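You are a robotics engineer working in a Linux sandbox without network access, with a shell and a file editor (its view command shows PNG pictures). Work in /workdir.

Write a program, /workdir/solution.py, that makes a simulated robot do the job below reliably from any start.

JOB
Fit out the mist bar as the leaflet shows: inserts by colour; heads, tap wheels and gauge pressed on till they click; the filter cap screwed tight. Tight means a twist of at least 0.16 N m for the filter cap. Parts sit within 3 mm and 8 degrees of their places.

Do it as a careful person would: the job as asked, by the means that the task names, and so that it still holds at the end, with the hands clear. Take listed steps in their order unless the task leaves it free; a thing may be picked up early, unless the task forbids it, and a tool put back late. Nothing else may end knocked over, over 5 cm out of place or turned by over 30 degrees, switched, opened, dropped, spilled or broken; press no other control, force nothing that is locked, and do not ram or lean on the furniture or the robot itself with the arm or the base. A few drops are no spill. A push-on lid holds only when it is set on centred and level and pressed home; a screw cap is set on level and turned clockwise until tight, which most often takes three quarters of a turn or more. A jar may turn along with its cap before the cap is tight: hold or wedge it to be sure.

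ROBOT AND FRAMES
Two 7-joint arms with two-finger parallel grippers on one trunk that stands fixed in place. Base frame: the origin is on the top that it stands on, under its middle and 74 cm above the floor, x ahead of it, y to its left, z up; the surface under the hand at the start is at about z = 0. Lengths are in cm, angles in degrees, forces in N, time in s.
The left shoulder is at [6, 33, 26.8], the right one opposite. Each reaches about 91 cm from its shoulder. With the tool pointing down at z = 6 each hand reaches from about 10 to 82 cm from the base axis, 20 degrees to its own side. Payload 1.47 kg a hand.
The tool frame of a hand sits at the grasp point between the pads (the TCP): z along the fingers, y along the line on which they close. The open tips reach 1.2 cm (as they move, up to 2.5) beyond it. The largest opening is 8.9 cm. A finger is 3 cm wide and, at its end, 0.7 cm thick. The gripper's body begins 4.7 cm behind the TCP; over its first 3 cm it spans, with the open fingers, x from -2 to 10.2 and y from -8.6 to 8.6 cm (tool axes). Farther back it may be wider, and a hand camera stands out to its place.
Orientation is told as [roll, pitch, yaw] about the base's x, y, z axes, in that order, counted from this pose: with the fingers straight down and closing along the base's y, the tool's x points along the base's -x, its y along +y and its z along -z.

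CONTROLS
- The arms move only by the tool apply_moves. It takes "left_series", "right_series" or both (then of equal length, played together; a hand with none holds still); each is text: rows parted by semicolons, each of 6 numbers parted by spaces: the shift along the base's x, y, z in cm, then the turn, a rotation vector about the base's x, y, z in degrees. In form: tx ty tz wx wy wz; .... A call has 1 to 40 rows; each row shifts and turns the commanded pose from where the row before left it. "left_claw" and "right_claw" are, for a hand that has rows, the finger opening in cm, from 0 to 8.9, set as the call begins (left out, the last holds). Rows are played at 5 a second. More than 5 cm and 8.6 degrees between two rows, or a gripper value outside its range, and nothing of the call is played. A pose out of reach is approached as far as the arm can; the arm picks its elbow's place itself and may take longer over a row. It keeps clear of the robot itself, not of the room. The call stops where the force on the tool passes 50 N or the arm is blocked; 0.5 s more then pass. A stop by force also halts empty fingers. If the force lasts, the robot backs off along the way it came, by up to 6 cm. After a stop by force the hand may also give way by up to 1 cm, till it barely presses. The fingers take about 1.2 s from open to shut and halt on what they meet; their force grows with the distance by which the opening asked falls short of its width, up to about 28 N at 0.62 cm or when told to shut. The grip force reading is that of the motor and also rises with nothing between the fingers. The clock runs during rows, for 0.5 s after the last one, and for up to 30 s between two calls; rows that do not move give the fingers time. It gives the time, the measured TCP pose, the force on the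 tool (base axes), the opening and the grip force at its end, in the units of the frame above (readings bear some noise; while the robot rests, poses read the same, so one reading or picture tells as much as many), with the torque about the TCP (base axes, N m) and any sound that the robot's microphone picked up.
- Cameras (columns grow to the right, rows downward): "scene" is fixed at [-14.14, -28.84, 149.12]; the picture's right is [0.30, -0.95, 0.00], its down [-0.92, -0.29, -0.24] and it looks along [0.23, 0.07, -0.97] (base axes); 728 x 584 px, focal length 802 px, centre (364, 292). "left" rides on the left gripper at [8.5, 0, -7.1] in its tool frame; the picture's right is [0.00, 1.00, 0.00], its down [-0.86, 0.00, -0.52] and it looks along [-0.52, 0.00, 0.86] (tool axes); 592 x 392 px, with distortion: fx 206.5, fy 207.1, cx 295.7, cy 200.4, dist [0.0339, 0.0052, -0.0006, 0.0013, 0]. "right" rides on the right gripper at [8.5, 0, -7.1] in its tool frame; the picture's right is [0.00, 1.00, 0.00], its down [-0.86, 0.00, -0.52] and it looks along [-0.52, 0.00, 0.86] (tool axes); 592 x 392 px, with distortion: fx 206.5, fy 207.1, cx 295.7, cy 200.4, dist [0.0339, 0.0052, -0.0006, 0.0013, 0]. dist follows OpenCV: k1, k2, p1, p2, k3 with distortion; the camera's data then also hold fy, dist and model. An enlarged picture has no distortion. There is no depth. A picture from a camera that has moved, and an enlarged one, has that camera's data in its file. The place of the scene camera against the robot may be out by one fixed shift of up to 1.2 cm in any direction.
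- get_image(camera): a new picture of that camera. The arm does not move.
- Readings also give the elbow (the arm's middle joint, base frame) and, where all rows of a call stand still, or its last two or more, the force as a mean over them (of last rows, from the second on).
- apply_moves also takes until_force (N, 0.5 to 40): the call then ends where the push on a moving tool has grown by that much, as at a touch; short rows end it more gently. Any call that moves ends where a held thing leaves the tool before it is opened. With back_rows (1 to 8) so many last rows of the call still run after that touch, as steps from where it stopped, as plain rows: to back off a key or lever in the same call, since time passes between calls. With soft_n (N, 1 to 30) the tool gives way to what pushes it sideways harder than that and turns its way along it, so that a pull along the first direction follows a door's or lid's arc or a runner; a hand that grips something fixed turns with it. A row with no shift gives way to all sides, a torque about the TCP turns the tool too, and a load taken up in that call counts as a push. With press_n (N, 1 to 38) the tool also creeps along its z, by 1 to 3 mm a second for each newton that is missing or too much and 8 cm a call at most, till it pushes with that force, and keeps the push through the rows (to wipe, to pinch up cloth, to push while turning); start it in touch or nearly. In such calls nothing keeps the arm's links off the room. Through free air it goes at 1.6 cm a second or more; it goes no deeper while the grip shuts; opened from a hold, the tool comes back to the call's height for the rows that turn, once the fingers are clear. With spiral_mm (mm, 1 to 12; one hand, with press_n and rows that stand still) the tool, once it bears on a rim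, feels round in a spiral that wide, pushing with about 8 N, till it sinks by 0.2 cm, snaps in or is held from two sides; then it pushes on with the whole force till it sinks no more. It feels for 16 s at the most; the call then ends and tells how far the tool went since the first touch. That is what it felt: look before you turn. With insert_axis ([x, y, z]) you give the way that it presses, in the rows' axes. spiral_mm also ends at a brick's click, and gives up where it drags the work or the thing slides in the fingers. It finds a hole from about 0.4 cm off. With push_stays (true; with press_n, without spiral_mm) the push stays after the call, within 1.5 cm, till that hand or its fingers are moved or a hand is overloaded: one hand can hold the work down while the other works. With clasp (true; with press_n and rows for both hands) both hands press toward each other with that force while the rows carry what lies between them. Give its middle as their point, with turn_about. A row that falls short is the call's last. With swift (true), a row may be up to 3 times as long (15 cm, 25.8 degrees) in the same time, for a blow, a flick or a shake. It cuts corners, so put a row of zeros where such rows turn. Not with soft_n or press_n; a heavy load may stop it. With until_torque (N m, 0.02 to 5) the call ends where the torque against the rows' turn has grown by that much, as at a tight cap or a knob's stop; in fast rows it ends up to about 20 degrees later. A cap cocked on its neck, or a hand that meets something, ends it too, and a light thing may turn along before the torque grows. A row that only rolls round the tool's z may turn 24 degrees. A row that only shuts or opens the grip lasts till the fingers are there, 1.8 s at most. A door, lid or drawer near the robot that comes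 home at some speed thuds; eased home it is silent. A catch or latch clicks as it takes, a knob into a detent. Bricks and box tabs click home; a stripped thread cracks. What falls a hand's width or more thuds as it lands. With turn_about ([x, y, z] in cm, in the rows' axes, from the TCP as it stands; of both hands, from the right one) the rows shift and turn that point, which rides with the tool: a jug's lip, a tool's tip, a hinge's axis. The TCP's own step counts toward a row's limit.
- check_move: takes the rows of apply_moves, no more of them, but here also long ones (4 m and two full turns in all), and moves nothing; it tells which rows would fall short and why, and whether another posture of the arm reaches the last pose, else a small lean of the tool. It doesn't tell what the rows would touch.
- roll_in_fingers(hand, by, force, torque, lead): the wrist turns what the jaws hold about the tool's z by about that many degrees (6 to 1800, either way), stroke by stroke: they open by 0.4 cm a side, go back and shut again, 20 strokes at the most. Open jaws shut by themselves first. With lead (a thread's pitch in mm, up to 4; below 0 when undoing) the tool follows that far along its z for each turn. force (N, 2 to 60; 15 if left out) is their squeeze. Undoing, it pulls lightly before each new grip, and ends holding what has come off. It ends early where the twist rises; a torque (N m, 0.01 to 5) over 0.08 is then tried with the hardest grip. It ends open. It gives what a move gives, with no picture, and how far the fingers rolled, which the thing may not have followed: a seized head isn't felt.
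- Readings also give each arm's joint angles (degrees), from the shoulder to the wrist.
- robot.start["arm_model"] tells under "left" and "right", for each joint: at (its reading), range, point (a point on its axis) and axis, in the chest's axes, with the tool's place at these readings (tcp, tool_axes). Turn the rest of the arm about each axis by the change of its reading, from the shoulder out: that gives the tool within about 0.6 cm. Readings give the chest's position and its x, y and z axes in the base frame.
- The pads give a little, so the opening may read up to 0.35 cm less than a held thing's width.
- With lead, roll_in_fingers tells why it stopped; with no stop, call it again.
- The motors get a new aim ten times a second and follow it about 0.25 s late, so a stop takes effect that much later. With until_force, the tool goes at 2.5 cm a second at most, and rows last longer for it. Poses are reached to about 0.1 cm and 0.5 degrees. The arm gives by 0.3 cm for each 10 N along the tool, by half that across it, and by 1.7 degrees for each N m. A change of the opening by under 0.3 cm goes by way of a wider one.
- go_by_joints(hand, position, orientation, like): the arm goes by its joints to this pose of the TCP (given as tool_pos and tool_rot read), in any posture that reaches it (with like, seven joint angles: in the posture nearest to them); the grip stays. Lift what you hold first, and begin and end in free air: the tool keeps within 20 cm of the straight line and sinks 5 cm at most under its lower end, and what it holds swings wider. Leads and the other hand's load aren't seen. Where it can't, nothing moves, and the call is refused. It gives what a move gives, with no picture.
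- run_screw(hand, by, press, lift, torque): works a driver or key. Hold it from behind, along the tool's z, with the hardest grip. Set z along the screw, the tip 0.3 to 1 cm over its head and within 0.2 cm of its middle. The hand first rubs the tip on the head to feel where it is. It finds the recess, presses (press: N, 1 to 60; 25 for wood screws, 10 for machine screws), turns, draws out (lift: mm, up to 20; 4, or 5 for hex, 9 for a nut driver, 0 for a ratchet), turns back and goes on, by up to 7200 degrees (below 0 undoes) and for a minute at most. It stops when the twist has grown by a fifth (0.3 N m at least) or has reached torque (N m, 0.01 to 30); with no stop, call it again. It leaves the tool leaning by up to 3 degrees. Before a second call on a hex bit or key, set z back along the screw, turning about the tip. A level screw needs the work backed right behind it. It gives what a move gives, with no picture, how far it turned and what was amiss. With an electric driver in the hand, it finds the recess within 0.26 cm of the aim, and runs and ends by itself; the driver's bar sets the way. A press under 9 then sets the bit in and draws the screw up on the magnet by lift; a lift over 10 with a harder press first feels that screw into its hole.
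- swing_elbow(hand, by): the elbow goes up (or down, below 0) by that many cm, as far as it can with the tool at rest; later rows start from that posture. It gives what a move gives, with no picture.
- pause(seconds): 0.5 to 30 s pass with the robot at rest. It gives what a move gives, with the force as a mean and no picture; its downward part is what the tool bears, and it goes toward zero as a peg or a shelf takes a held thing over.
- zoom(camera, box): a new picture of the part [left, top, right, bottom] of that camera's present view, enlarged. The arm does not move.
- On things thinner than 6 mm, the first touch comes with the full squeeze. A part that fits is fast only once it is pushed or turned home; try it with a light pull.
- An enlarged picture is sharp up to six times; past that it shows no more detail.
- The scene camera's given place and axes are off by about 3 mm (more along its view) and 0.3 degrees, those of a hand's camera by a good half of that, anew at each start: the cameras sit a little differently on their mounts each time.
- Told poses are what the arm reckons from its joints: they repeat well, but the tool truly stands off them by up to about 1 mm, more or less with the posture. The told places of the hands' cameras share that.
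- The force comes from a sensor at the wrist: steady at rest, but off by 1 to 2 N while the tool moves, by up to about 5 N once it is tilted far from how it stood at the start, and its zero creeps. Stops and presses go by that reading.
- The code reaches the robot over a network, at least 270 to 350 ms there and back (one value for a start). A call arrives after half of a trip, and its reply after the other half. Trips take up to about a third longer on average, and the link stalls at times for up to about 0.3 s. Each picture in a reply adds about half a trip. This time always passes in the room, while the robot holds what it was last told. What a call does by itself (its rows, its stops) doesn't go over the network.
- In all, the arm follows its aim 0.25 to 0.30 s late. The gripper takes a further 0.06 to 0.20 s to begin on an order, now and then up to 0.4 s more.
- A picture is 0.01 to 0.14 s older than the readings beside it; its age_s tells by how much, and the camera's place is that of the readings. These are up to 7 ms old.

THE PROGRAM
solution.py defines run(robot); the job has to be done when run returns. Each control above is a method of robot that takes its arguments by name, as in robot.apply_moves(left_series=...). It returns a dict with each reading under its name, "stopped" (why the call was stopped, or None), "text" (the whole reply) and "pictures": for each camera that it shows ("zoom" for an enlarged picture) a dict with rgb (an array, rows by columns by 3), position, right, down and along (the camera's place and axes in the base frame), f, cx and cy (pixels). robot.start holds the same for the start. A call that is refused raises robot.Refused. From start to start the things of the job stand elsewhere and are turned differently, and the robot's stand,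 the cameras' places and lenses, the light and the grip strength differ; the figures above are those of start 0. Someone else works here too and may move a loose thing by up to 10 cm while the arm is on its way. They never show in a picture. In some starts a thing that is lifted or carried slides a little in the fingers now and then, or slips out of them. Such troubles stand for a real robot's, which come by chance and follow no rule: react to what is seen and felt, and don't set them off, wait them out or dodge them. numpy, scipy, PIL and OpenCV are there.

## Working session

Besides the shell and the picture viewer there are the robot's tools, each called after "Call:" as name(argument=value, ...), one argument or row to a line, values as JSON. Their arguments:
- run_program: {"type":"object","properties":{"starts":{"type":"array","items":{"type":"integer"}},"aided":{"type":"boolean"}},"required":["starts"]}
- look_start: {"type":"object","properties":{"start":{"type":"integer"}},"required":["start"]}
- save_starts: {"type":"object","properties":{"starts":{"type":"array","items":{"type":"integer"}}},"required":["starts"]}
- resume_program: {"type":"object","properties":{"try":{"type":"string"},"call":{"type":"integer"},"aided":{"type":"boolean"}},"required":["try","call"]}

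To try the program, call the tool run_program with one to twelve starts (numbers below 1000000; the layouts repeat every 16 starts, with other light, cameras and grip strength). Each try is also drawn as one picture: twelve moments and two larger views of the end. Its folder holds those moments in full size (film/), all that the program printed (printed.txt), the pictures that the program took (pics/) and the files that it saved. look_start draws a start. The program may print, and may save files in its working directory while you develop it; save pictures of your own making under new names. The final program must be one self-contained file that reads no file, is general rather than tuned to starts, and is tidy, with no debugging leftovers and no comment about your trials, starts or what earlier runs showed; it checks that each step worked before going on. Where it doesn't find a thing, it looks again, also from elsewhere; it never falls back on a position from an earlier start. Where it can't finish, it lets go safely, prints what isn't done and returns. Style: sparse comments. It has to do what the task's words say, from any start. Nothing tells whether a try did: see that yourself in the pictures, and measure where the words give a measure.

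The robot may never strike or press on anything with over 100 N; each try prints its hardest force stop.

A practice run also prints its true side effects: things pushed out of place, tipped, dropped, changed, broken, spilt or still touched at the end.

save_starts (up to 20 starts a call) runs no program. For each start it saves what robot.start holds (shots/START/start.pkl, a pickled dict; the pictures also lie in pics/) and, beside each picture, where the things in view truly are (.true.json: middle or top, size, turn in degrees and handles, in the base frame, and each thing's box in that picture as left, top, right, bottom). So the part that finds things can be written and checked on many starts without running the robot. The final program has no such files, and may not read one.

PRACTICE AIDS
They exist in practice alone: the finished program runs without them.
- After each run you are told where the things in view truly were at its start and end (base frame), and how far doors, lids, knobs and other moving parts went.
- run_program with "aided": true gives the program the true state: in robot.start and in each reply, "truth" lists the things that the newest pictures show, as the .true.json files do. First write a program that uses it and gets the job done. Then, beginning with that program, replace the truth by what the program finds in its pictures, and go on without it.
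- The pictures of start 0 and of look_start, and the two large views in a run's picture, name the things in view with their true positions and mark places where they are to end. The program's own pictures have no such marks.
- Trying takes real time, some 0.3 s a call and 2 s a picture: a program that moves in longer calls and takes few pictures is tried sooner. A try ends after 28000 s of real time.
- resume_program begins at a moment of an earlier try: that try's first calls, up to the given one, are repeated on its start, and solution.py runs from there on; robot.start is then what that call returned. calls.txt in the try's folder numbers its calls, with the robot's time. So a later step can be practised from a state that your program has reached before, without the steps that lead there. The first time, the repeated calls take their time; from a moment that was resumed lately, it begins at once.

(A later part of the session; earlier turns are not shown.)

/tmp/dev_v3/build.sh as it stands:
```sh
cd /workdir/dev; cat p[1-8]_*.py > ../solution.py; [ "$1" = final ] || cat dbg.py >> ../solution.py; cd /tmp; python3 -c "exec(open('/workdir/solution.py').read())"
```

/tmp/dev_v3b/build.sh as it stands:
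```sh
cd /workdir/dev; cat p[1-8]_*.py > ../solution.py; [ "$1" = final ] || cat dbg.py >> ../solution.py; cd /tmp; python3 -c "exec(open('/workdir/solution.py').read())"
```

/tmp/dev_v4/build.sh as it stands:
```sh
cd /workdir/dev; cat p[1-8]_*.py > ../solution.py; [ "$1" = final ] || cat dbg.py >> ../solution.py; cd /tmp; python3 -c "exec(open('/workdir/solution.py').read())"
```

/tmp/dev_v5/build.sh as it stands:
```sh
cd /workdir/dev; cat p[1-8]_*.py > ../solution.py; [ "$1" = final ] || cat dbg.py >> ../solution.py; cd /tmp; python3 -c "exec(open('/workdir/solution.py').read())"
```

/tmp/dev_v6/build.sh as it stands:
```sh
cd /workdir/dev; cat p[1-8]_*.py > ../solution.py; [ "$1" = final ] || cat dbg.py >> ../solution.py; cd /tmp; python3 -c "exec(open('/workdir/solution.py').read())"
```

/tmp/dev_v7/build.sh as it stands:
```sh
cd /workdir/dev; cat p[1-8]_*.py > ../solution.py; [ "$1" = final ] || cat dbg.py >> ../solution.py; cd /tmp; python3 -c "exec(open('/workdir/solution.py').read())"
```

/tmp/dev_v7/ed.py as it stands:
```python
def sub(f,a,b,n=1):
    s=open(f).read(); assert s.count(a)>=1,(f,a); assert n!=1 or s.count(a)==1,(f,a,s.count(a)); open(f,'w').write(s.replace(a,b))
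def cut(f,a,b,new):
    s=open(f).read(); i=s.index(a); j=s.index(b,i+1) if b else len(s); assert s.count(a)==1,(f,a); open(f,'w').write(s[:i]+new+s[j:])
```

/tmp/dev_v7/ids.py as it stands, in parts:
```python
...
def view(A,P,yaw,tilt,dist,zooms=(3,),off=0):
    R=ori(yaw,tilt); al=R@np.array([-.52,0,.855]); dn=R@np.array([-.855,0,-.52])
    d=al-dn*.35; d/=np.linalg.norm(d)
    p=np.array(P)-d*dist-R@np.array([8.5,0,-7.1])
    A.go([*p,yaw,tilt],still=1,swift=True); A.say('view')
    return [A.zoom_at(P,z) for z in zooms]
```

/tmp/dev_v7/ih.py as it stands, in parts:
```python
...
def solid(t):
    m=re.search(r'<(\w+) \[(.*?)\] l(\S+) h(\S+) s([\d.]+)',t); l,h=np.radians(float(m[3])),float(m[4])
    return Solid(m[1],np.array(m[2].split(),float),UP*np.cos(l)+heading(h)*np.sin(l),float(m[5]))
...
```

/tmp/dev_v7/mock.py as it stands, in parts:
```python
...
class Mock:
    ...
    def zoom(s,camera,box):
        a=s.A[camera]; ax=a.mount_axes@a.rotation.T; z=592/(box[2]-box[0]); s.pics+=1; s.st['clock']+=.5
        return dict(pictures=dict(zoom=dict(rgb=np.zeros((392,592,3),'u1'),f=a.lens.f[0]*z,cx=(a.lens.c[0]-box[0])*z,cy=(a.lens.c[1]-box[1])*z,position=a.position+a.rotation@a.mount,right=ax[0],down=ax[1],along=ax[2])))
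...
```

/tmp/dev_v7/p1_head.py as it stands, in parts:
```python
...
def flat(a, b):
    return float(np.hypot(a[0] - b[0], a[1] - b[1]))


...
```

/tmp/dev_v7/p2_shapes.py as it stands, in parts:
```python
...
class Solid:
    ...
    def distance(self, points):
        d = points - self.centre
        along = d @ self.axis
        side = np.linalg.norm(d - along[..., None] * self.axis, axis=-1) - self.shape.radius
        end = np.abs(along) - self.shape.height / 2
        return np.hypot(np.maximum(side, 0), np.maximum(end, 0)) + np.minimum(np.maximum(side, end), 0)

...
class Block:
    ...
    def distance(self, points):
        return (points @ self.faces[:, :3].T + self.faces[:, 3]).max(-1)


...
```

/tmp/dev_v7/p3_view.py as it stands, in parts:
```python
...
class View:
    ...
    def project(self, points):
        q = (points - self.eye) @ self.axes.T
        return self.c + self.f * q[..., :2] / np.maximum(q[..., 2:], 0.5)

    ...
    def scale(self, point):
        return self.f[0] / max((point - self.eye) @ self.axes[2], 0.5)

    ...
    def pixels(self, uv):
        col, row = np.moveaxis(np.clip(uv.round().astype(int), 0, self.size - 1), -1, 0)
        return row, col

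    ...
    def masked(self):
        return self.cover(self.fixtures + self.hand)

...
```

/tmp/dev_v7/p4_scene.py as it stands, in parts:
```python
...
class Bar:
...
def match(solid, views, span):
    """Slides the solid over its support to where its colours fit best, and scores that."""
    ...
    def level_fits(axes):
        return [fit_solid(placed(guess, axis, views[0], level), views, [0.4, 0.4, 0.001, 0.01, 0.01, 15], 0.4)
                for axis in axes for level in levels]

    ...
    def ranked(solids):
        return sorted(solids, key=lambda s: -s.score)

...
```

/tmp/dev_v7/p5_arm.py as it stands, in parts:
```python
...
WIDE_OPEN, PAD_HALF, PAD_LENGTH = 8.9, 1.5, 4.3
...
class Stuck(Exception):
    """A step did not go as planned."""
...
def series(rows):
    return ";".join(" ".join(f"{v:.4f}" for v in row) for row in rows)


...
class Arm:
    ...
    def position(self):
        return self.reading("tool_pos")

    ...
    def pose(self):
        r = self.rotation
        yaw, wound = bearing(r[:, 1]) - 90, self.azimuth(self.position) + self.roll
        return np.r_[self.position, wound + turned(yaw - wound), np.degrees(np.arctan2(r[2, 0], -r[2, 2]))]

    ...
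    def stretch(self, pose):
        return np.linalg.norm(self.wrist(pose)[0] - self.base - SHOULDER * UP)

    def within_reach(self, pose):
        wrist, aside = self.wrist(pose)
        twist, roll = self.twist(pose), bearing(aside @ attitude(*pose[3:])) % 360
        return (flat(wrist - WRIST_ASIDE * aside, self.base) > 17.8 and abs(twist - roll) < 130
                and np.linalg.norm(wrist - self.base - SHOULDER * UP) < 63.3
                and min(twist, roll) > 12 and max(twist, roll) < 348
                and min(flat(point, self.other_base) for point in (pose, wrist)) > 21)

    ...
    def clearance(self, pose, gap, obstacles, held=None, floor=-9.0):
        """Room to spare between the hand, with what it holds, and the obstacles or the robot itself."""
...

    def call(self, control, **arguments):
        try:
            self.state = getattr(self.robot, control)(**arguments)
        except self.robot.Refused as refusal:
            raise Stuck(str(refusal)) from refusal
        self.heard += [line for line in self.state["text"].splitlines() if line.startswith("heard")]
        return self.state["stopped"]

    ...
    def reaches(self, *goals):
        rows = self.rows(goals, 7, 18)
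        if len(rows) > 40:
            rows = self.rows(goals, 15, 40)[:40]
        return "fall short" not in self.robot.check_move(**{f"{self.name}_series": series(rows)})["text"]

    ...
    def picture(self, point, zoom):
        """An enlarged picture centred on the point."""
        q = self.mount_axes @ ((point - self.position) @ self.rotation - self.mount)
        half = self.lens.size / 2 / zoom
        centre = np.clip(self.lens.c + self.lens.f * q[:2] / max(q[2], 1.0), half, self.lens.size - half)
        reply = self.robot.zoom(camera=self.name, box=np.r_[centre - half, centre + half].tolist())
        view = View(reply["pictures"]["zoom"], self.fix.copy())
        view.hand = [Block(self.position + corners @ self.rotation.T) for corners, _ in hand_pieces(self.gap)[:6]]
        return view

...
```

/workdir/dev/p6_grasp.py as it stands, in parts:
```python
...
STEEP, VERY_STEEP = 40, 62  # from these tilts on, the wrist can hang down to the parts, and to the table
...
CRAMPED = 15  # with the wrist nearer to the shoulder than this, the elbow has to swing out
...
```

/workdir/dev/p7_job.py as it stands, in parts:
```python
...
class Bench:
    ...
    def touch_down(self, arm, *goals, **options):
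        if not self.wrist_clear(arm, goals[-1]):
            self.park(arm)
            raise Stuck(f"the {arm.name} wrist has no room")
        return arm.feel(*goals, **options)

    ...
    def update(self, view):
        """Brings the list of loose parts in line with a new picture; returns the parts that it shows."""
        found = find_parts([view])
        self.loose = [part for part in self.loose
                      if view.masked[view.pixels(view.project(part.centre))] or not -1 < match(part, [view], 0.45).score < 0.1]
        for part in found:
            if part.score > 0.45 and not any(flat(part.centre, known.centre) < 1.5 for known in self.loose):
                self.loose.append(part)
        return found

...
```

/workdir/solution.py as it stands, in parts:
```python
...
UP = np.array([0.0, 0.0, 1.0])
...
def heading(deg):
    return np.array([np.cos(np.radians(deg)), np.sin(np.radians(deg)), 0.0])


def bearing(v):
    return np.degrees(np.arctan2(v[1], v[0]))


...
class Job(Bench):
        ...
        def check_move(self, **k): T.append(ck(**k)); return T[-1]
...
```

```bash
cd /workdir; cat dev/p4_scene.py
```

```text
# ---------------------------------------------------------------- finding things

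LEVELS = (0.0, 0.9)  # the table and the boards on it
PITCH, BAR_TOP, SOCKET_TOP, STEM_TOP, NECK_TOP = 4.4, 3.0, 4.5, 4.15, 5.6
STEM_ROW, GAUGE_STEM, NECK = -4.4, (-2.1, 13.8), (-2.1, 19.2)
STEEL, HUES = np.array([-0.19, 0, 0.29]), {"red": -3, "yellow": 80, "blue": 243}  # against wood, against steel
SHEET_WIDTH, SHEET_HEIGHT, SHEET_DEPTH = 42.0, 26.3, 15.2


class Bar:
    """The origin lies under the middle socket; y runs along the sockets toward the filter."""

    def __init__(self, origin, yaw, colours):
        self.origin, self.yaw, self.colours = origin, yaw, colours

    def at(self, x, y, z=0.0):
        return self.origin + x * heading(self.yaw) + y * heading(self.yaw + 90) + z * UP

    def box(self, xs, ys, top):
        return Block([self.at(*corner) for corner in itertools.product(xs, ys, (-1, top))])

    def blocks(self):
        return [self.box((-7.5, 3.1), (-12.9, 23.5), 0.6), self.box((-6.9, 2.7), (-12.0, 22.4), BAR_TOP),
                self.box((0, 4.3), (18.2, 20.2), 2.6), self.box((-1, 1), (-9.8, 9.8), SOCKET_TOP),
                self.box((-4.8, -4.0), (-9.2, 9.2), STEM_TOP), pillar(self.at(*GAUGE_STEM), 0.5, STEM_TOP),
                pillar(self.at(*NECK), 2.05, NECK_TOP)]

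    def edges(self):
        neck = self.at(*NECK, NECK_TOP)
        circles = [circle(neck, 1.84, "red"), circle(neck, 1.51, "red", -1)]
        for k, colour in enumerate(self.colours):
            circles += [circle(self.at(0, (k - 2) * PITCH, BAR_TOP), 1.74, colour),
                        circle(self.at(0, (k - 2) * PITCH, SOCKET_TOP - 0.03), 0.645, "black")]
        return tuple(np.concatenate(column) for column in zip(*circles))


def fit_bar(bar, views, spread, reach, occluders=(), fix=None):
    """Returns the bar moved onto the pictures' edges and the share of them found.

    `fix`, the mount correction that the views share, is refined in place if given.
    """
    bar = Bar(bar.origin, bar.yaw, bar.colours)
    mount = [0.2] * 3 + [np.radians(0.25)] * 3 if fix is not None else [1e-5] * 6
    prior = np.diag(1 / np.r_[spread, spread, spread / 12, mount] ** 2)
    hidden = [v.cover(list(occluders) + v.hand) for v in views]
    moved = np.zeros(9)
    for shrink in (1, 1, 0.7, 0.5, 0.3, 0.2, 0, 0):
        normal, pull, found, total = prior.copy(), -prior @ moved, 0.0, 0
        for view, mask in zip(views, hidden):
            edges = view.visible(bar.edges(), mask)
            if len(edges[0]) < 12:
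                continue
            px = float(np.clip(reach * shrink * view.scale(edges[0].mean(0)), 2.0, 30.0))
            offset, weight, gain = view.measure(edges, px)
            w = robust(offset, weight, px) / (max(len(offset), 100) * (0.1 + 0.02 * px) ** 2)
            jac = np.c_[gain[:, :2], np.cross(edges[0] - bar.origin, gain)[:, 2], -gain @ view.told_axes.T,
                        -np.cross(edges[0] - view.eye, gain) @ view.told_axes.T]
            normal += jac.T @ (jac * w[:, None])
            pull += jac.T @ (offset * w)
            found += (weight * (np.abs(offset) < 1.2)).sum()
            total += len(offset)
        step = np.linalg.solve(normal, pull)
        moved += step
        bar.origin, bar.yaw = bar.origin + np.r_[step[:2], 0], bar.yaw + np.degrees(step[2])
        if fix is not None:
            fix += step[3:]
    return bar, found / max(total, 30)


def outlines(likeness):
    return cv2.findContours((likeness > 0.5).astype(np.uint8), cv2.RETR_EXTERNAL, cv2.CHAIN_APPROX_NONE)[0]


def mean_seen(views, points, value):
    """The mean of value(view, row, col) over the views that show each point; nan where none does."""
    total, count = 0.0, 0.0
    for view in views:
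        uv = view.project(points)
        seen = view.inside(uv)
        total, count = total + seen * value(view, *view.pixels(uv)), count + seen
    return np.where(count > 0, total / np.maximum(count, 1), np.nan)


def paint(view, colour):
    """Where the picture has the hue of that colour's discs, which glare can make very pale."""
    r, g, b = np.moveaxis(view.logs - view.wood - STEEL, -1, 0)
    hue = np.degrees(np.arctan2(g - b, r - g))
    return (np.hypot(g - b, r - g) > 0.13) & (np.abs(turned(hue - HUES[colour])) < 18)


def find_bar(views):
    """Looks for five coloured discs in a row."""
    discs = []
    for view, colour in itertools.product(views, INSERTS):
        for outline in outlines(paint(view, colour)):
            if len(outline) > 30 and view.inside(outline[:, 0], 1).all():
                hull = view.ground(cv2.convexHull(outline)[:, 0], BAR_TOP)[:, :2].astype(np.float32)
                centre, radius = cv2.minEnclosingCircle(hull)
                if 1.45 < radius < 2.0 and cv2.contourArea(hull) > 5:
                    discs.append((np.r_[centre, 0], colour))
    centres = np.array([centre for centre, _ in discs])
    best, least = None, 0.8
    for a, b in itertools.permutations(centres, 2):
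        if abs(flat(a, b) - 4 * PITCH) < 0.8:
            misses = np.linalg.norm(np.linspace(a, b, 5)[:, None] - centres, axis=-1)
            bar = Bar((a + b) / 2, bearing(b - a) - 90, [discs[i][1] for i in misses.argmin(1)])
            stems = np.array([bar.at(STEM_ROW, y, BAR_TOP) for y in np.arange(-10, 22, 0.5)])
            metal = mean_seen(views, stems, greyness)
            if misses.min(1).max() < least and np.nansum(metal) > 0.5 * len(stems):
                best, least = bar, misses.min(1).max()
    return best


def greyness(view, row, col):
    contrast = view.logs[row, col] - view.wood
    return ramp(contrast[..., 2] - contrast[..., 0], 0.15, 0.35)


def find_leaflet(views, bar):
    """The leaning sheet behind the bar, by the step from wood to paper along its foot and sides."""
    def step(points, inward):
        inner, outer = (mean_seen(views, points + s * inward, greyness) for s in (1, -1))
        return np.nan_to_num(inner - outer).mean(-1)

    middle, rise = bar.at(0, 0), np.array([SHEET_DEPTH, 0, SHEET_HEIGHT]) / SHEET_HEIGHT
    gaps, across = np.arange(4, 26, 0.2), np.arange(-14, 14.1)[:, None]
    feet = []
    for yaw in bar.yaw + np.arange(-16, 16.1):
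        line = middle + gaps[:, None, None] * heading(yaw) + across * heading(yaw + 90) + 0.3 * UP
        scores = step(line, 0.35 * heading(yaw)) + step(line, 0.7 * heading(yaw))
        feet.append((scores.max() / 2, yaw, gaps[scores.argmax()]))
    score, yaw, gap = max(feet)
    if score < 0.3:
        return []
    back, side = heading(yaw), heading(yaw + 90)
    shifts, heights = np.arange(-15, 15, 0.2), np.arange(1, 9, 0.5)[:, None]
    slope = middle + gap * back + shifts[:, None, None] * side + heights * (rise[0] * back + UP)
    scores = sum(step(slope + s * SHEET_WIDTH / 2 * side, -s * 0.5 * side) for s in (1, -1))
    foot = middle + (gap - 0.2) * back + shifts[scores.argmax()] * side
    section = (-UP, 0.4 * UP, SHEET_DEPTH * back + SHEET_HEIGHT * UP, (SHEET_DEPTH + 5) * back - UP)
    return [Block([foot + s * (SHEET_WIDTH / 2 + 0.2) * side + p for s in (1, -1) for p in section])]


def find_cloth(views):
    """The heap of yellow cloth, as a mound."""
    heaps = []
    for view in views:
        for outline in outlines(1.6 * cv2.blur(view.plain_tones[TONES.index("yellow")], (7, 7))):
            rim = view.ground(cv2.convexHull(outline)[:, 0], 1.5)[:, :2].astype(np.float32)
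            if len(rim) > 5 and cv2.contourArea(outline) > 60 * view.scale(np.r_[rim.mean(0), 0]) ** 2:
                heaps.append((view.inside(outline[:, 0], 2).mean(), cv2.contourArea(outline), rim))
    if not heaps:
        return []
    rim = max(heaps, key=lambda heap: heap[:2])[2]
    rim = np.c_[rim + 0.4 * unit(rim - rim.mean(0)), np.zeros(len(rim))]
    return [Block(rim - UP, rim + 2 * UP, 0.5 * (rim + rim.mean(0)) + 9 * UP, give=4)]


def match(solid, views, span):
    """Slides the solid over its support to where its colours fit best, and scores that."""
    steps = np.arange(-span, span + 0.01, 0.225)
    shifts = np.array([(x, y, 0) for x, y in itertools.product(steps, steps)])
    around, marks, scores = ring(0, 1)[:, :2], [TONES.index(tone) for tone in solid.shape.marks], []
    for view in views:
        centre = view.project(solid.centre)
        if not view.inside(centre, solid.shape.radius * view.scale(solid.centre)):
            continue
        points, areas, tones = solid.skin(view.eye)
        main = max(marks, key=lambda tone: areas[tones == tone].sum())
        if not (tones == main).any():
            scores.append(np.zeros(len(shifts)))
            continue
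        uv, slide = view.project(points), (view.project(solid.centre + shifts) - centre)[:, None]
        row, col = view.pixels(uv + slide)
        filled = view.tones[tones, row, col] @ areas / areas.sum()
        if solid.shape.polished:  # highlights take up a part of it
            filled = np.sqrt(filled)
        clear = 1 - ramp(view.masked[row, col] @ areas / areas.sum(), 0.6, 0.9)
        body = uv[np.isin(tones, marks)]
        row, col = view.pixels(body[(body @ around.T).argmax(0)] + around * (0.3 * view.scale(solid.centre) + 1) + slide)
        spill = (view.tones[main, row, col] * ~view.masked[row, col]).mean(1)
        scores.append((filled - spill) * clear)
    if not scores:
        return Solid(solid.kind, solid.centre, solid.axis, -1.0)
    scores = np.sort(scores, axis=0)
    total = (scores[1:] if len(scores) > 2 else scores).mean(0)
    return Solid(solid.kind, solid.centre + shifts[total.argmax()], solid.axis, float(total.max()))


def stances(kind, tone, view, uv, level):
    """The ways in which a part could rest on that level so that it shows that tone at that pixel."""
    turns = range(0, 360 if kind in ("head", "gauge") else 180, 20)
    for axis in [UP] + [heading(turn) for turn in turns]:
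        solid = Solid(kind, np.zeros(3), axis)
        solid.centre = view.ground(uv, level + solid.depth)
        points, areas, tones = solid.skin(view.eye)
        areas = areas * (tones == TONES.index(tone))
        if areas.any():
            shown = areas @ points / areas.sum()
            solid.centre = solid.centre + view.ground(uv, shown[2]) - shown
            yield solid


def spots(view, tone, radius):
    """Pixels at the middle of patches of that tone and about that size."""
    size = radius * view.scale(view.ground(view.size / 2, 2))
    likeness = view.tones[TONES.index(tone)] * ~view.masked
    smooth = cv2.GaussianBlur(likeness, (0, 0), 0.6 * size)
    window = np.ones((2 * int(size) + 1,) * 2, np.uint8)
    peaks = (smooth >= cv2.dilate(smooth, window)) & (smooth > 0.33)
    peaks &= cv2.blur(likeness, (int(7 * size + 10),) * 2) < 0.55
    return cv2.connectedComponentsWithStats(peaks.astype(np.uint8))[3][1:]


def overlap(a, b):
    return min(a.distance(b.centre), b.distance(a.centre)) < 0.3


def settle(guess, views):
    """Refines a guess on the outlines, and scores it by colour and outline together."""
    views = [v for v in views if v.inside(v.project(guess.centre))]
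    solid = fit_solid(guess, views, [0.5, 0.5, 0.5, 1, 1, 12], 0.45)
    solid.score = match(solid, views, 0).score * (0.3 + 0.7 * solid.score)
    return solid


def find_parts(views, level=np.mean(LEVELS)):
    """All that looks like a loose part, the most convincing first."""
    found = []
    marks = [(kind, *mark) for kind, shape in SHAPES.items() for mark in shape.marks.items()]
    for (kind, tone, radius), view in itertools.product(marks, views):
        for uv in spots(view, tone, radius):
            rough = view.ground(uv, level + 1.5)
            if not 0 < rough[0] < 80 or any(p.kind == kind and p.score > 0.6 and p.distance(rough) < 0.4 for p in found):
                continue
            guesses = [match(s, views, 0.9) for s in stances(kind, tone, view, uv, level)]
            ranked = sorted(guesses[1:], key=lambda s: -s.score)
            tried = [settle(s, views) for s in guesses[:1] + ranked[:1] if s.score > 0.3]
            if all(s.score < 0.7 for s in tried):
                tried += [settle(s, views) for s in ranked[1:3] if s.score > 0.5]
            found += tried
    kept = []
    for part in sorted(found, key=lambda s: -s.score - 0.05 * s.axis[2]):
        free = all(block.distance(part.centre) > 0 for block in views[0].fixtures)
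        if part.score > 0.36 and free and not any(overlap(part, other) for other in kept):
            kept.append(part)
    return kept


def placed(solid, axis, view, level):
    """The solid with that axis, moved along the line of sight until it rests on that level."""
    solid = Solid(solid.kind, solid.centre, axis)
    return Solid(solid.kind, view.ground(view.project(solid.centre), level + solid.depth), axis)


def locate(guess, views):
    """The pose that fits close-up pictures best; a part that rests level is preferred to a tilted one."""
    def level_fits(axes):
        return [fit_solid(placed(guess, axis, views[0], level), views, [0.4, 0.4, 0.001, 0.01, 0.01, 15], 0.4)
                for axis in axes for level in levels]

    def free_fits(starts):
        return [fit_solid(start, views, [0.4, 0.4, 0.4, 15, 15, 15], 0.4) for start in starts]

    def ranked(solids):
        return sorted(solids, key=lambda s: -s.score)

    levels = LEVELS + (BAR_TOP,) * bool(guess.centre[2] - guess.depth > 2)
    ends = (1, -1) if guess.kind in ("head", "gauge") else (1,)
    lying = abs(guess.axis[2]) < 0.7
    level = ranked(level_fits([end * heading(bearing(guess.axis)) for end in ends] if lying else [UP * np.sign(guess.axis[2])]))
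    free = ranked(free_fits([guess] + level[:2]))
    if max(level[0].score, free[0].score) < 0.8:
        sideways = [heading(turn) for turn in range(0, 180, 30)]
        level = ranked(level + level_fits([end * axis for end in ends for axis in [UP] + sideways]))
        tilted = [Solid(guess.kind, free[0].centre, unit(2 * UP + heading(turn))) for turn in range(0, 360, 60)]
        free = ranked(free + free_fits(free[:1] + level[:3] + tilted))
    off_level = abs(turned(4 * free[0].lean)) > 4 * 5 or abs(free[0].centre[2] - level[0].centre[2]) > 0.5
    best = free[0] if off_level and free[0].score > level[0].score + 0.07 else level[0]
    if guess.kind in REVERSIBLE and best.lean > 120 or guess.shape.bore and angle(best.axis, guess.axis) > 120:
        return best.flipped()
    return best


def in_fingers(expected, view, axes):
    """Where a held part is: as gripped, unless the picture shows that it has slid or turned."""
    best = fit_solid(expected, [view], [0.1, 0.2, 0.03, 0.1, 0.1, 0.1], 0.3, axes)
    strayed = abs((best.centre - expected.centre) @ axes[:, 0]) > 0.2
    if best.score > 0.75 and not strayed:
        return best
    ranked = [(0.4, expected), (best.score - 0.1 * strayed, best)]
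    for slide in (0.3, 0.8, 1.3, -0.3, -0.8):
        guess = Solid(expected.kind, expected.centre - slide * UP, expected.axis)
        solid = fit_solid(guess, [view], [0.07, 0.2, 0.4, 0.1, 0.1, 0.1], 0.3, axes)
        ranked.append((solid.score - 0.07, solid))
    for turn in (7, -7, 16, -16, 28, -28):
        guess = Solid(expected.kind, expected.centre, spin(axes[:, 1] * np.radians(turn)) @ expected.axis)
        solid = fit_solid(guess, [view], [0.3, 0.2, 0.3, 0.1, 5, 0.1], 0.4, axes)
        ranked.append((solid.score - 0.2, solid))
    return max(ranked, key=lambda entry: entry[0])[1]


def hollowness(solid, views, height):
    """How much darker the middle of an end face is than its edge; None where no view shows that face."""
    face, outward = solid.at(height), solid.axis * np.sign(height - 0.1)
    view = max(views, key=lambda v: unit(v.eye - face) @ outward)
    if unit(view.eye - face) @ outward < 0.3:
        return None
    frame = solid.frame(UP)
    middle, edge = (view.logs[view.pixels(view.project(face + ring(0, f * solid.shape.radius) @ frame))].mean(1)
                    for f in solid.shape.bore)
    return float(np.median(edge) - np.percentile(middle, 30))


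def roughness(views, points):
    """The strongest edge that the pictures show near each point of the table."""
    worst = np.full(len(points), np.nan)
    for view in views:
        smooth = cv2.GaussianBlur(view.logs, (0, 0), 1.0)
        slope = np.hypot(*np.gradient(smooth, axis=(0, 1))).max(-1) * view.scale(view.ground(view.size / 2, 0))
        uv = view.project(points[:, None] + np.vstack([ring(0, r, 32) for r in np.arange(0, 2.8, 0.25)]))
        worst = np.fmax(worst, np.where(view.inside(uv).all(1), slope[view.pixels(uv)].max(1), np.nan))
    return np.nan_to_num(worst, nan=9.0)
```

```bash
cd /workdir/dev; python - <<'E'
from ed import sub
sub('p5_arm.py', '''    def call(self, control, **arguments):
        try:
            self.state = getattr(self.robot, control)(**arguments)
        except self.robot.Refused as refusal:
            raise Stuck(str(refusal)) from refusal
''', '''    def ask(self, control, **arguments):
        try:
            return getattr(self.robot, control)(**arguments)
        except self.robot.Refused as refusal:
            raise Stuck(str(refusal)) from refusal

    def call(self, control, **arguments):
        self.state = self.ask(control, **arguments)
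''')
sub('p5_arm.py', '''self.robot.check_move(**{f"{self.name}_series": series(rows)})["text"]''', '''self.ask("check_move", **{f"{self.name}_series": series(rows)})["text"]''')
sub('p5_arm.py', '''self.robot.zoom(camera=self.name, box''', '''self.ask("zoom", camera=self.name, box''')
sub('p4_scene.py', '''    level = ranked(level_fits([end * heading(bearing(guess.axis)) for end in ends] if lying else [UP * np.sign(guess.axis[2])]))
''', '''    likely = [end * heading(bearing(guess.axis)) for end in ends] if lying else [UP * np.sign(guess.axis[2])]
    level = ranked(level_fits(likely))
''')
E
cd ..; sh dev/build.sh final; awk 'length>120{print FILENAME": "FNR": "length}' dev/p[1-8]_*.py; python -m pyflakes solution.py 2>&1 | head; grep -n '#' solution.py | grep -v '# ---' | cut -c1-170; sh dev/build.sh; cat dev/mocks.sh
```

```text
dev/p3_view.py: 163: 123
dev/p4_scene.py: 182: 121
dev/p4_scene.py: 236: 121
dev/p6_grasp.py: 49: 123
dev/p6_grasp.py: 105: 121
dev/p7_job.py: 150: 121
dev/p7_job.py: 198: 127
dev/p7_job.py: 325: 121
dev/p7_job.py: 357: 121
python3.13: No module named pyflakes
67:        self.marks = marks  # the tones that give it away, with the radius of their patches
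71:        self.band = band  # heights between which the pads can hold it
72:        self.tips = tips  # height of the fingertips in the grip that fits it
73:        self.bore = bore  # shares of the radius inside and outside the hole in its underside
74:        self.crease = crease  # a ring that shows as an edge from all sides
176:        if self.shape.polished:  # it mirrors the table wherever it does not face up
205:            if i == s.crease and np.linalg.norm(local_eye) > 15:  # from closer, it shows as a band
351:        around += bleached * (self.wood - self.wood[0] + red - around)  # overexposed wood has lost its hue
374:        fall = np.maximum(3 * (toned[0] - 0.85 * np.maximum(toned[1], 0)),  # shadows have soft edges
432:LEVELS = (0.0, 0.9)  # the table and the boards on it
435:STEEL, HUES = np.array([-0.19, 0, 0.29]), {"red": -3, "yellow": 80, "blue": 243}  # against wood, against steel
605:        if solid.shape.polished:  # highlights take up a part of it
1036:STEEP, VERY_STEEP = 40, 62  # from these tilts on, the wrist can hang down to the parts, and to the table
1038:CRAMPED = 15  # with the wrist nearer to the shoulder than this, the elbow has to swing out
1046:    held: Solid  # the part in tool axes
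1047:    final_tilt: float  # the tool's tilt for setting it down
1048:    lying: bool  # whether it then lies
1049:    edge: int  # how far out toward an edge of the pads it is held, from -2 to 2
1154:TIME_LIMIT = 2400  # s
1155:TRAVEL_FLOOR = 6.5  # above any loose part
1164:    mouth: float  # height at which the part begins to go on
1468:        twists = [t for t in range(30, 360, 30) if tilt < VERY_STEEP or abs(t - 180) > 75]  # these keep the wrist up
1564:        if share < 0.15 and slot.kind != "cap":  # the cap hides most of the marks
1671:                if step in (4, 7):  # the arm's posture may be the obstacle
# runs mocks on a frozen copy: mocks.sh "layout numbers" | mocks.sh "random seeds" r
D=/tmp/mk3; mkdir -p $D; cp /workdir/solution.py $D/sol.py; sed 's#/workdir/solution.py#/tmp/mk3/sol.py#' /workdir/dev/mock.py > $D/mock.py
if [ "$2" = r ]; then echo $1 | tr ' ' '\n' | xargs -P2 -I{} sh -c "RAND={} python3 $D/mock.py \$(({} % 16)) 2>&1 | uniq | tail -12 > $D/r{}.txt"
else echo $1 | tr ' ' '\n' | xargs -P2 -I{} sh -c "python3 $D/mock.py {} 2>&1 | uniq | tail -12 > $D/l{}.txt"; fi
```

```bash
cd /workdir/dev; awk 'length>120{print FILENAME":"FNR": "$0}' p[1-8]_*.py
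```

```text
p3_view.py:163:     prior = block_diag(basis @ np.diag(1 / np.r_[spread[:3], np.radians(spread[3:])] ** 2) @ basis.T, np.diag(slack ** -2))
p4_scene.py:182:         row, col = view.pixels(body[(body @ around.T).argmax(0)] + around * (0.3 * view.scale(solid.centre) + 1) + slide)
p4_scene.py:236:             if not 0 < rough[0] < 80 or any(p.kind == kind and p.score > 0.6 and p.distance(rough) < 0.4 for p in found):
p6_grasp.py:49:     depth = np.minimum(PAD_HALF - np.abs(contact[..., 0]), PAD_LENGTH / 2 - np.abs(contact[..., 2] - tip + PAD_LENGTH / 2))
p6_grasp.py:105:                           - 0.01 * (max(abs(tilt), abs(final)) + flat(pose, arm.base)) - 0.08 * max(tilt - VERY_STEEP, 0)
p7_job.py:150:             if (len(refused) < 6 and all(np.abs(pose - other).sum() > 25 for other in refused) and arm.within_reach(pose)
p7_job.py:198:                       if view.masked[view.pixels(view.project(part.centre))] or not -1 < match(part, [view], 0.45).score < 0.1]
p7_job.py:325:                         and arm.within_reach(pose) and arm.stretch(pose) < 58 and arm.clearance(pose, gap, obstacles) > 1
p7_job.py:357:         touched = self.touch_down(arm, np.r_[grasp.pose[:2], arm.position[2] - 0.3, grasp.pose[3:]], grasp.pose, force=4)
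```

```bash
cd /workdir/dev; python - <<'E'
from ed import sub
sub('p3_view.py', '''    prior = block_diag(basis @ np.diag(1 / np.r_[spread[:3], np.radians(spread[3:])] ** 2) @ basis.T, np.diag(slack ** -2))
''', '''    stiffness = np.diag(1 / np.r_[spread[:3], np.radians(spread[3:])] ** 2)
    prior = block_diag(basis @ stiffness @ basis.T, np.diag(slack ** -2))
''')
sub('p4_scene.py', '''        row, col = view.pixels(body[(body @ around.T).argmax(0)] + around * (0.3 * view.scale(solid.centre) + 1) + slide)
''', '''        halo = body[(body @ around.T).argmax(0)] + around * (0.3 * view.scale(solid.centre) + 1)
        row, col = view.pixels(halo + slide)
''')
sub('p4_scene.py', '''            if not 0 < rough[0] < 80 or any(p.kind == kind and p.score > 0.6 and p.distance(rough) < 0.4 for p in found):
''', '''            known = any(p.kind == kind and p.score > 0.6 and p.distance(rough) < 0.4 for p in found)
            if known or not 0 < rough[0] < 80:
''')
sub('p6_grasp.py', '''    depth = np.minimum(PAD_HALF - np.abs(contact[..., 0]), PAD_LENGTH / 2 - np.abs(contact[..., 2] - tip + PAD_LENGTH / 2))
''', '''    depth = np.minimum(PAD_HALF - np.abs(contact[..., 0]),
                       PAD_LENGTH / 2 - np.abs(contact[..., 2] - tip + PAD_LENGTH / 2))
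''')
sub('p6_grasp.py', '''                          - 0.01 * (max(abs(tilt), abs(final)) + flat(pose, arm.base)) - 0.08 * max(tilt - VERY_STEEP, 0)
                          - max(CRAMPED - arm.stretch(pose), 0) - 0.1 * max(30 - flat(pose, arm.other_base), 0))
''', '''                          - 0.01 * max(abs(tilt), abs(final)) - 0.08 * max(tilt - VERY_STEEP, 0)
                          - 0.01 * flat(pose, arm.base) - 0.1 * max(30 - flat(pose, arm.other_base), 0)
                          - max(CRAMPED - arm.stretch(pose), 0))
''')
sub('p7_job.py', '''            if (len(refused) < 6 and all(np.abs(pose - other).sum() > 25 for other in refused) and arm.within_reach(pose)
                    and arm.clearance(''', '''            if (len(refused) < 6 and all(np.abs(pose - other).sum() > 25 for other in refused)
                    and arm.within_reach(pose) and arm.clearance(''')
sub('p7_job.py', '''        self.loose = [part for part in self.loose
                      if view.masked[view.pixels(view.project(part.centre))] or not -1 < match(part, [view], 0.45).score < 0.1]
''', '''        self.loose = [part for part in self.loose if view.masked[view.pixels(view.project(part.centre))]
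                      or not -1 < match(part, [view], 0.45).score < 0.1]
''')
sub('p7_job.py', '''                        and arm.within_reach(pose) and arm.stretch(pose) < 58 and arm.clearance(pose, gap, obstacles) > 1
''', '''                        and arm.within_reach(pose) and arm.stretch(pose) < 58
                        and arm.clearance(pose, gap, obstacles) > 1
''')
sub('p7_job.py', '''        touched = self.touch_down(arm, np.r_[grasp.pose[:2], arm.position[2] - 0.3, grasp.pose[3:]], grasp.pose, force=4)
''', '''        overhead = np.r_[grasp.pose[:2], arm.position[2] - 0.3, grasp.pose[3:]]
        touched = self.touch_down(arm, overhead, grasp.pose, force=4)
''')
E
cd ..; sh dev/build.sh; awk 'length>120{print FILENAME":"FNR": "$0}' dev/p[1-8]_*.py; time sh dev/mocks.sh "3 11 14 15 13 4 0 1"; for k in 3 11 14 15 13 4 0 1; do echo "-- $k"; cut -c1-150 /tmp/mk3/l$k.txt; grep -E '^pick  <head.* l90' /tmp/mock$k.txt | cut -c1-170; done
```

```text
-- 3
layout 3: fitted 18 calls 434 pics 87 clock 633 cpu 72
pick  <head [27.85 -39.30 1.40] l90.0 h-90 s0.90> <head y8.8> [  ] -> <right [27.85 -36.90 3.40 -90.13 0.00] gap4.4 fin0 e0 room0.74 held[-2.40 0.00 2.00]>
pick  <head [31.00 -30.50 1.40] l90.0 h-54 s0.90> <head y8.8> [  ] -> <right [31.04 -30.53 3.30 139.69 -20.00] gap5.2 fin70 e0 room1.09 held[0.60 0.00 1.80]>
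-- 11
layout 11: fitted 18 calls 440 pics 87 clock 643 cpu 74
pick  <head [53.14 -28.26 1.40] l90.0 h-2 s0.90> <head y8.8> [  ] -> <right [53.25 -28.26 3.19 178.00 -30.00] gap4.4 fin60 e0 room1.18 held[0.80 0.00 1.60]>
-- 14
there is no way to grip the yellow insert
the right wrist has no room
layout 14: fitted 18 calls 803 pics 128 clock 810 cpu 104
pick  <head [54.24 -36.32 1.40] l90.0 h3 s0.90> <head y4.4> [  ] -> <right [52.60 -36.41 3.57 183.00 20.00] gap3.3 fin20 e0 room-0.14 held[0.80 0.00 2.60]>
pick  <head [43.00 -36.50 1.40] l90.0 h-5 s0.90> <head y4.4> [  ] -> <right [43.08 -36.51 3.24 174.60 -25.00] gap4.4 fin65 e0 room1.29 held[0.70 0.00 1.70]>
pick  <head [52.99 -40.63 1.40] l90.0 h-1 s0.90> <head y4.4> [  ] -> <right [53.10 -40.63 3.19 179.00 -30.00] gap4.4 fin60 e0 room1.56 held[0.80 0.00 1.60]>
pick  <head [20.50 -54.50 1.40] l90.0 h64 s0.90> <head y8.8> [  ] -> <right [20.55 -54.40 3.19 244.00 -30.00] gap4.4 fin60 e0 room2.14 held[0.80 0.00 1.60]>
-- 15
no cap is to be found
Not done: the cap 28.0 cm along the bar from the first socket
layout 15: fitted 17 calls 858 pics 187 clock 1039 cpu 62
pick  <head [54.02 -45.59 1.40] l90.0 h0 s0.90> <head y8.8> [  ] -> <right [54.13 -45.59 3.19 180.00 -30.00] gap4.4 fin60 e0 room1.03 held[0.80 0.00 1.60]>
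-- 13
layout 13: fitted 18 calls 446 pics 90 clock 647 cpu 67
pick  <head [54.67 -24.49 1.40] l90.0 h-5 s0.90> <head y8.8> [  ] -> <right [54.78 -24.50 3.19 175.00 -30.00] gap4.4 fin60 e0 room0.93 held[0.80 0.00 1.60]>
-- 4
layout 4: fitted 18 calls 439 pics 89 clock 654 cpu 54
pick  <head [52.71 -11.98 1.40] l90.0 h-1 s0.90> <head y8.8> [  ] -> <right [50.31 -11.93 3.40 -1.16 0.00] gap4.4 fin0 e0 room1.71 held[-2.40 0.00 2.00]>
pick  <head [49.00 -14.00 1.40] l90.0 h-6 s0.90> <head y8.8> [  ] -> <right [49.11 -14.01 3.19 173.85 -30.00] gap4.4 fin60 e0 room1.21 held[0.80 0.00 1.60]>
-- 0
layout 0: fitted 18 calls 468 pics 95 clock 681 cpu 60
pick  <head [19.75 -39.44 1.40] l90.0 h178 s0.90> <head y4.4> [  ] -> <right [21.49 -39.49 3.63 178.12 -15.00] gap4.4 fin-15 e0 room5.50 held[-1.10 0.00 2.60]>
pick  <head [28.00 -44.00 1.40] l90.0 h-147 s0.90> <head y4.4> [  ] -> <right [27.62 -44.25 2.82 -146.55 60.00] gap4.4 fin-30 e0 room3.42 held[-1.00 0.00 1.10]>
pick  <head [56.55 -50.05 1.40] l90.0 h-50 s0.90> <head y8.8> [  ] -> <right [56.62 -50.13 3.19 129.94 -30.00] gap4.4 fin60 e0 room7.62 held[0.80 0.00 1.60]>
-- 1
layout 1: fitted 18 calls 436 pics 87 clock 635 cpu 70
real	5m2.107s
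user	9m20.009s
sys	0m2.007s
```

```bash
cd /workdir; sh dev/build.sh final; rm -rf /tmp/dev_v8; cp -r dev /tmp/dev_v8; cp solution.py /tmp/solution_final_v8.py; md5sum solution.py; tail -22 solution.py; grep -n -E 'open\(|import' solution.py
```

```text
37c954df1f684f9b6b3157c22a4431de  solution.py
                        self.park(arm)
                    arm.feel(arm.pose * [1, 1, 0, 1, 1], force=2.5)
                    self.release(arm, 1.4)
                self.park(arm)


def run(robot):
    job = Job(robot)
    try:
        job.survey()
    except Stuck as trouble:
        print(f"Nothing is done: {trouble}")
        return
    places, done = slots(job.bar), []
    for slot in 2 * places:
        beneath = [other for other in places[:places.index(slot)] if other.shares_place(slot)]
        if slot not in job.filled and all(other in done for other in beneath) and job.fill(slot):
            done.append(slot)
    job.withdraw(places[-1])
    for slot in places:
        if slot not in done:
            print(f"Not done: the {named(slot.kind)} {slot.y + 2 * PITCH:.1f} cm along the bar from the first socket")
5:import itertools
6:from contextlib import suppress
7:from dataclasses import dataclass, field
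8:from functools import cached_property, lru_cache
10:import cv2
11:import numpy as np
12:from scipy.linalg import block_diag
13:from scipy.ndimage import gaussian_filter1d
14:from scipy.spatial import ConvexHull
15:from scipy.spatial.transform import Rotation
```

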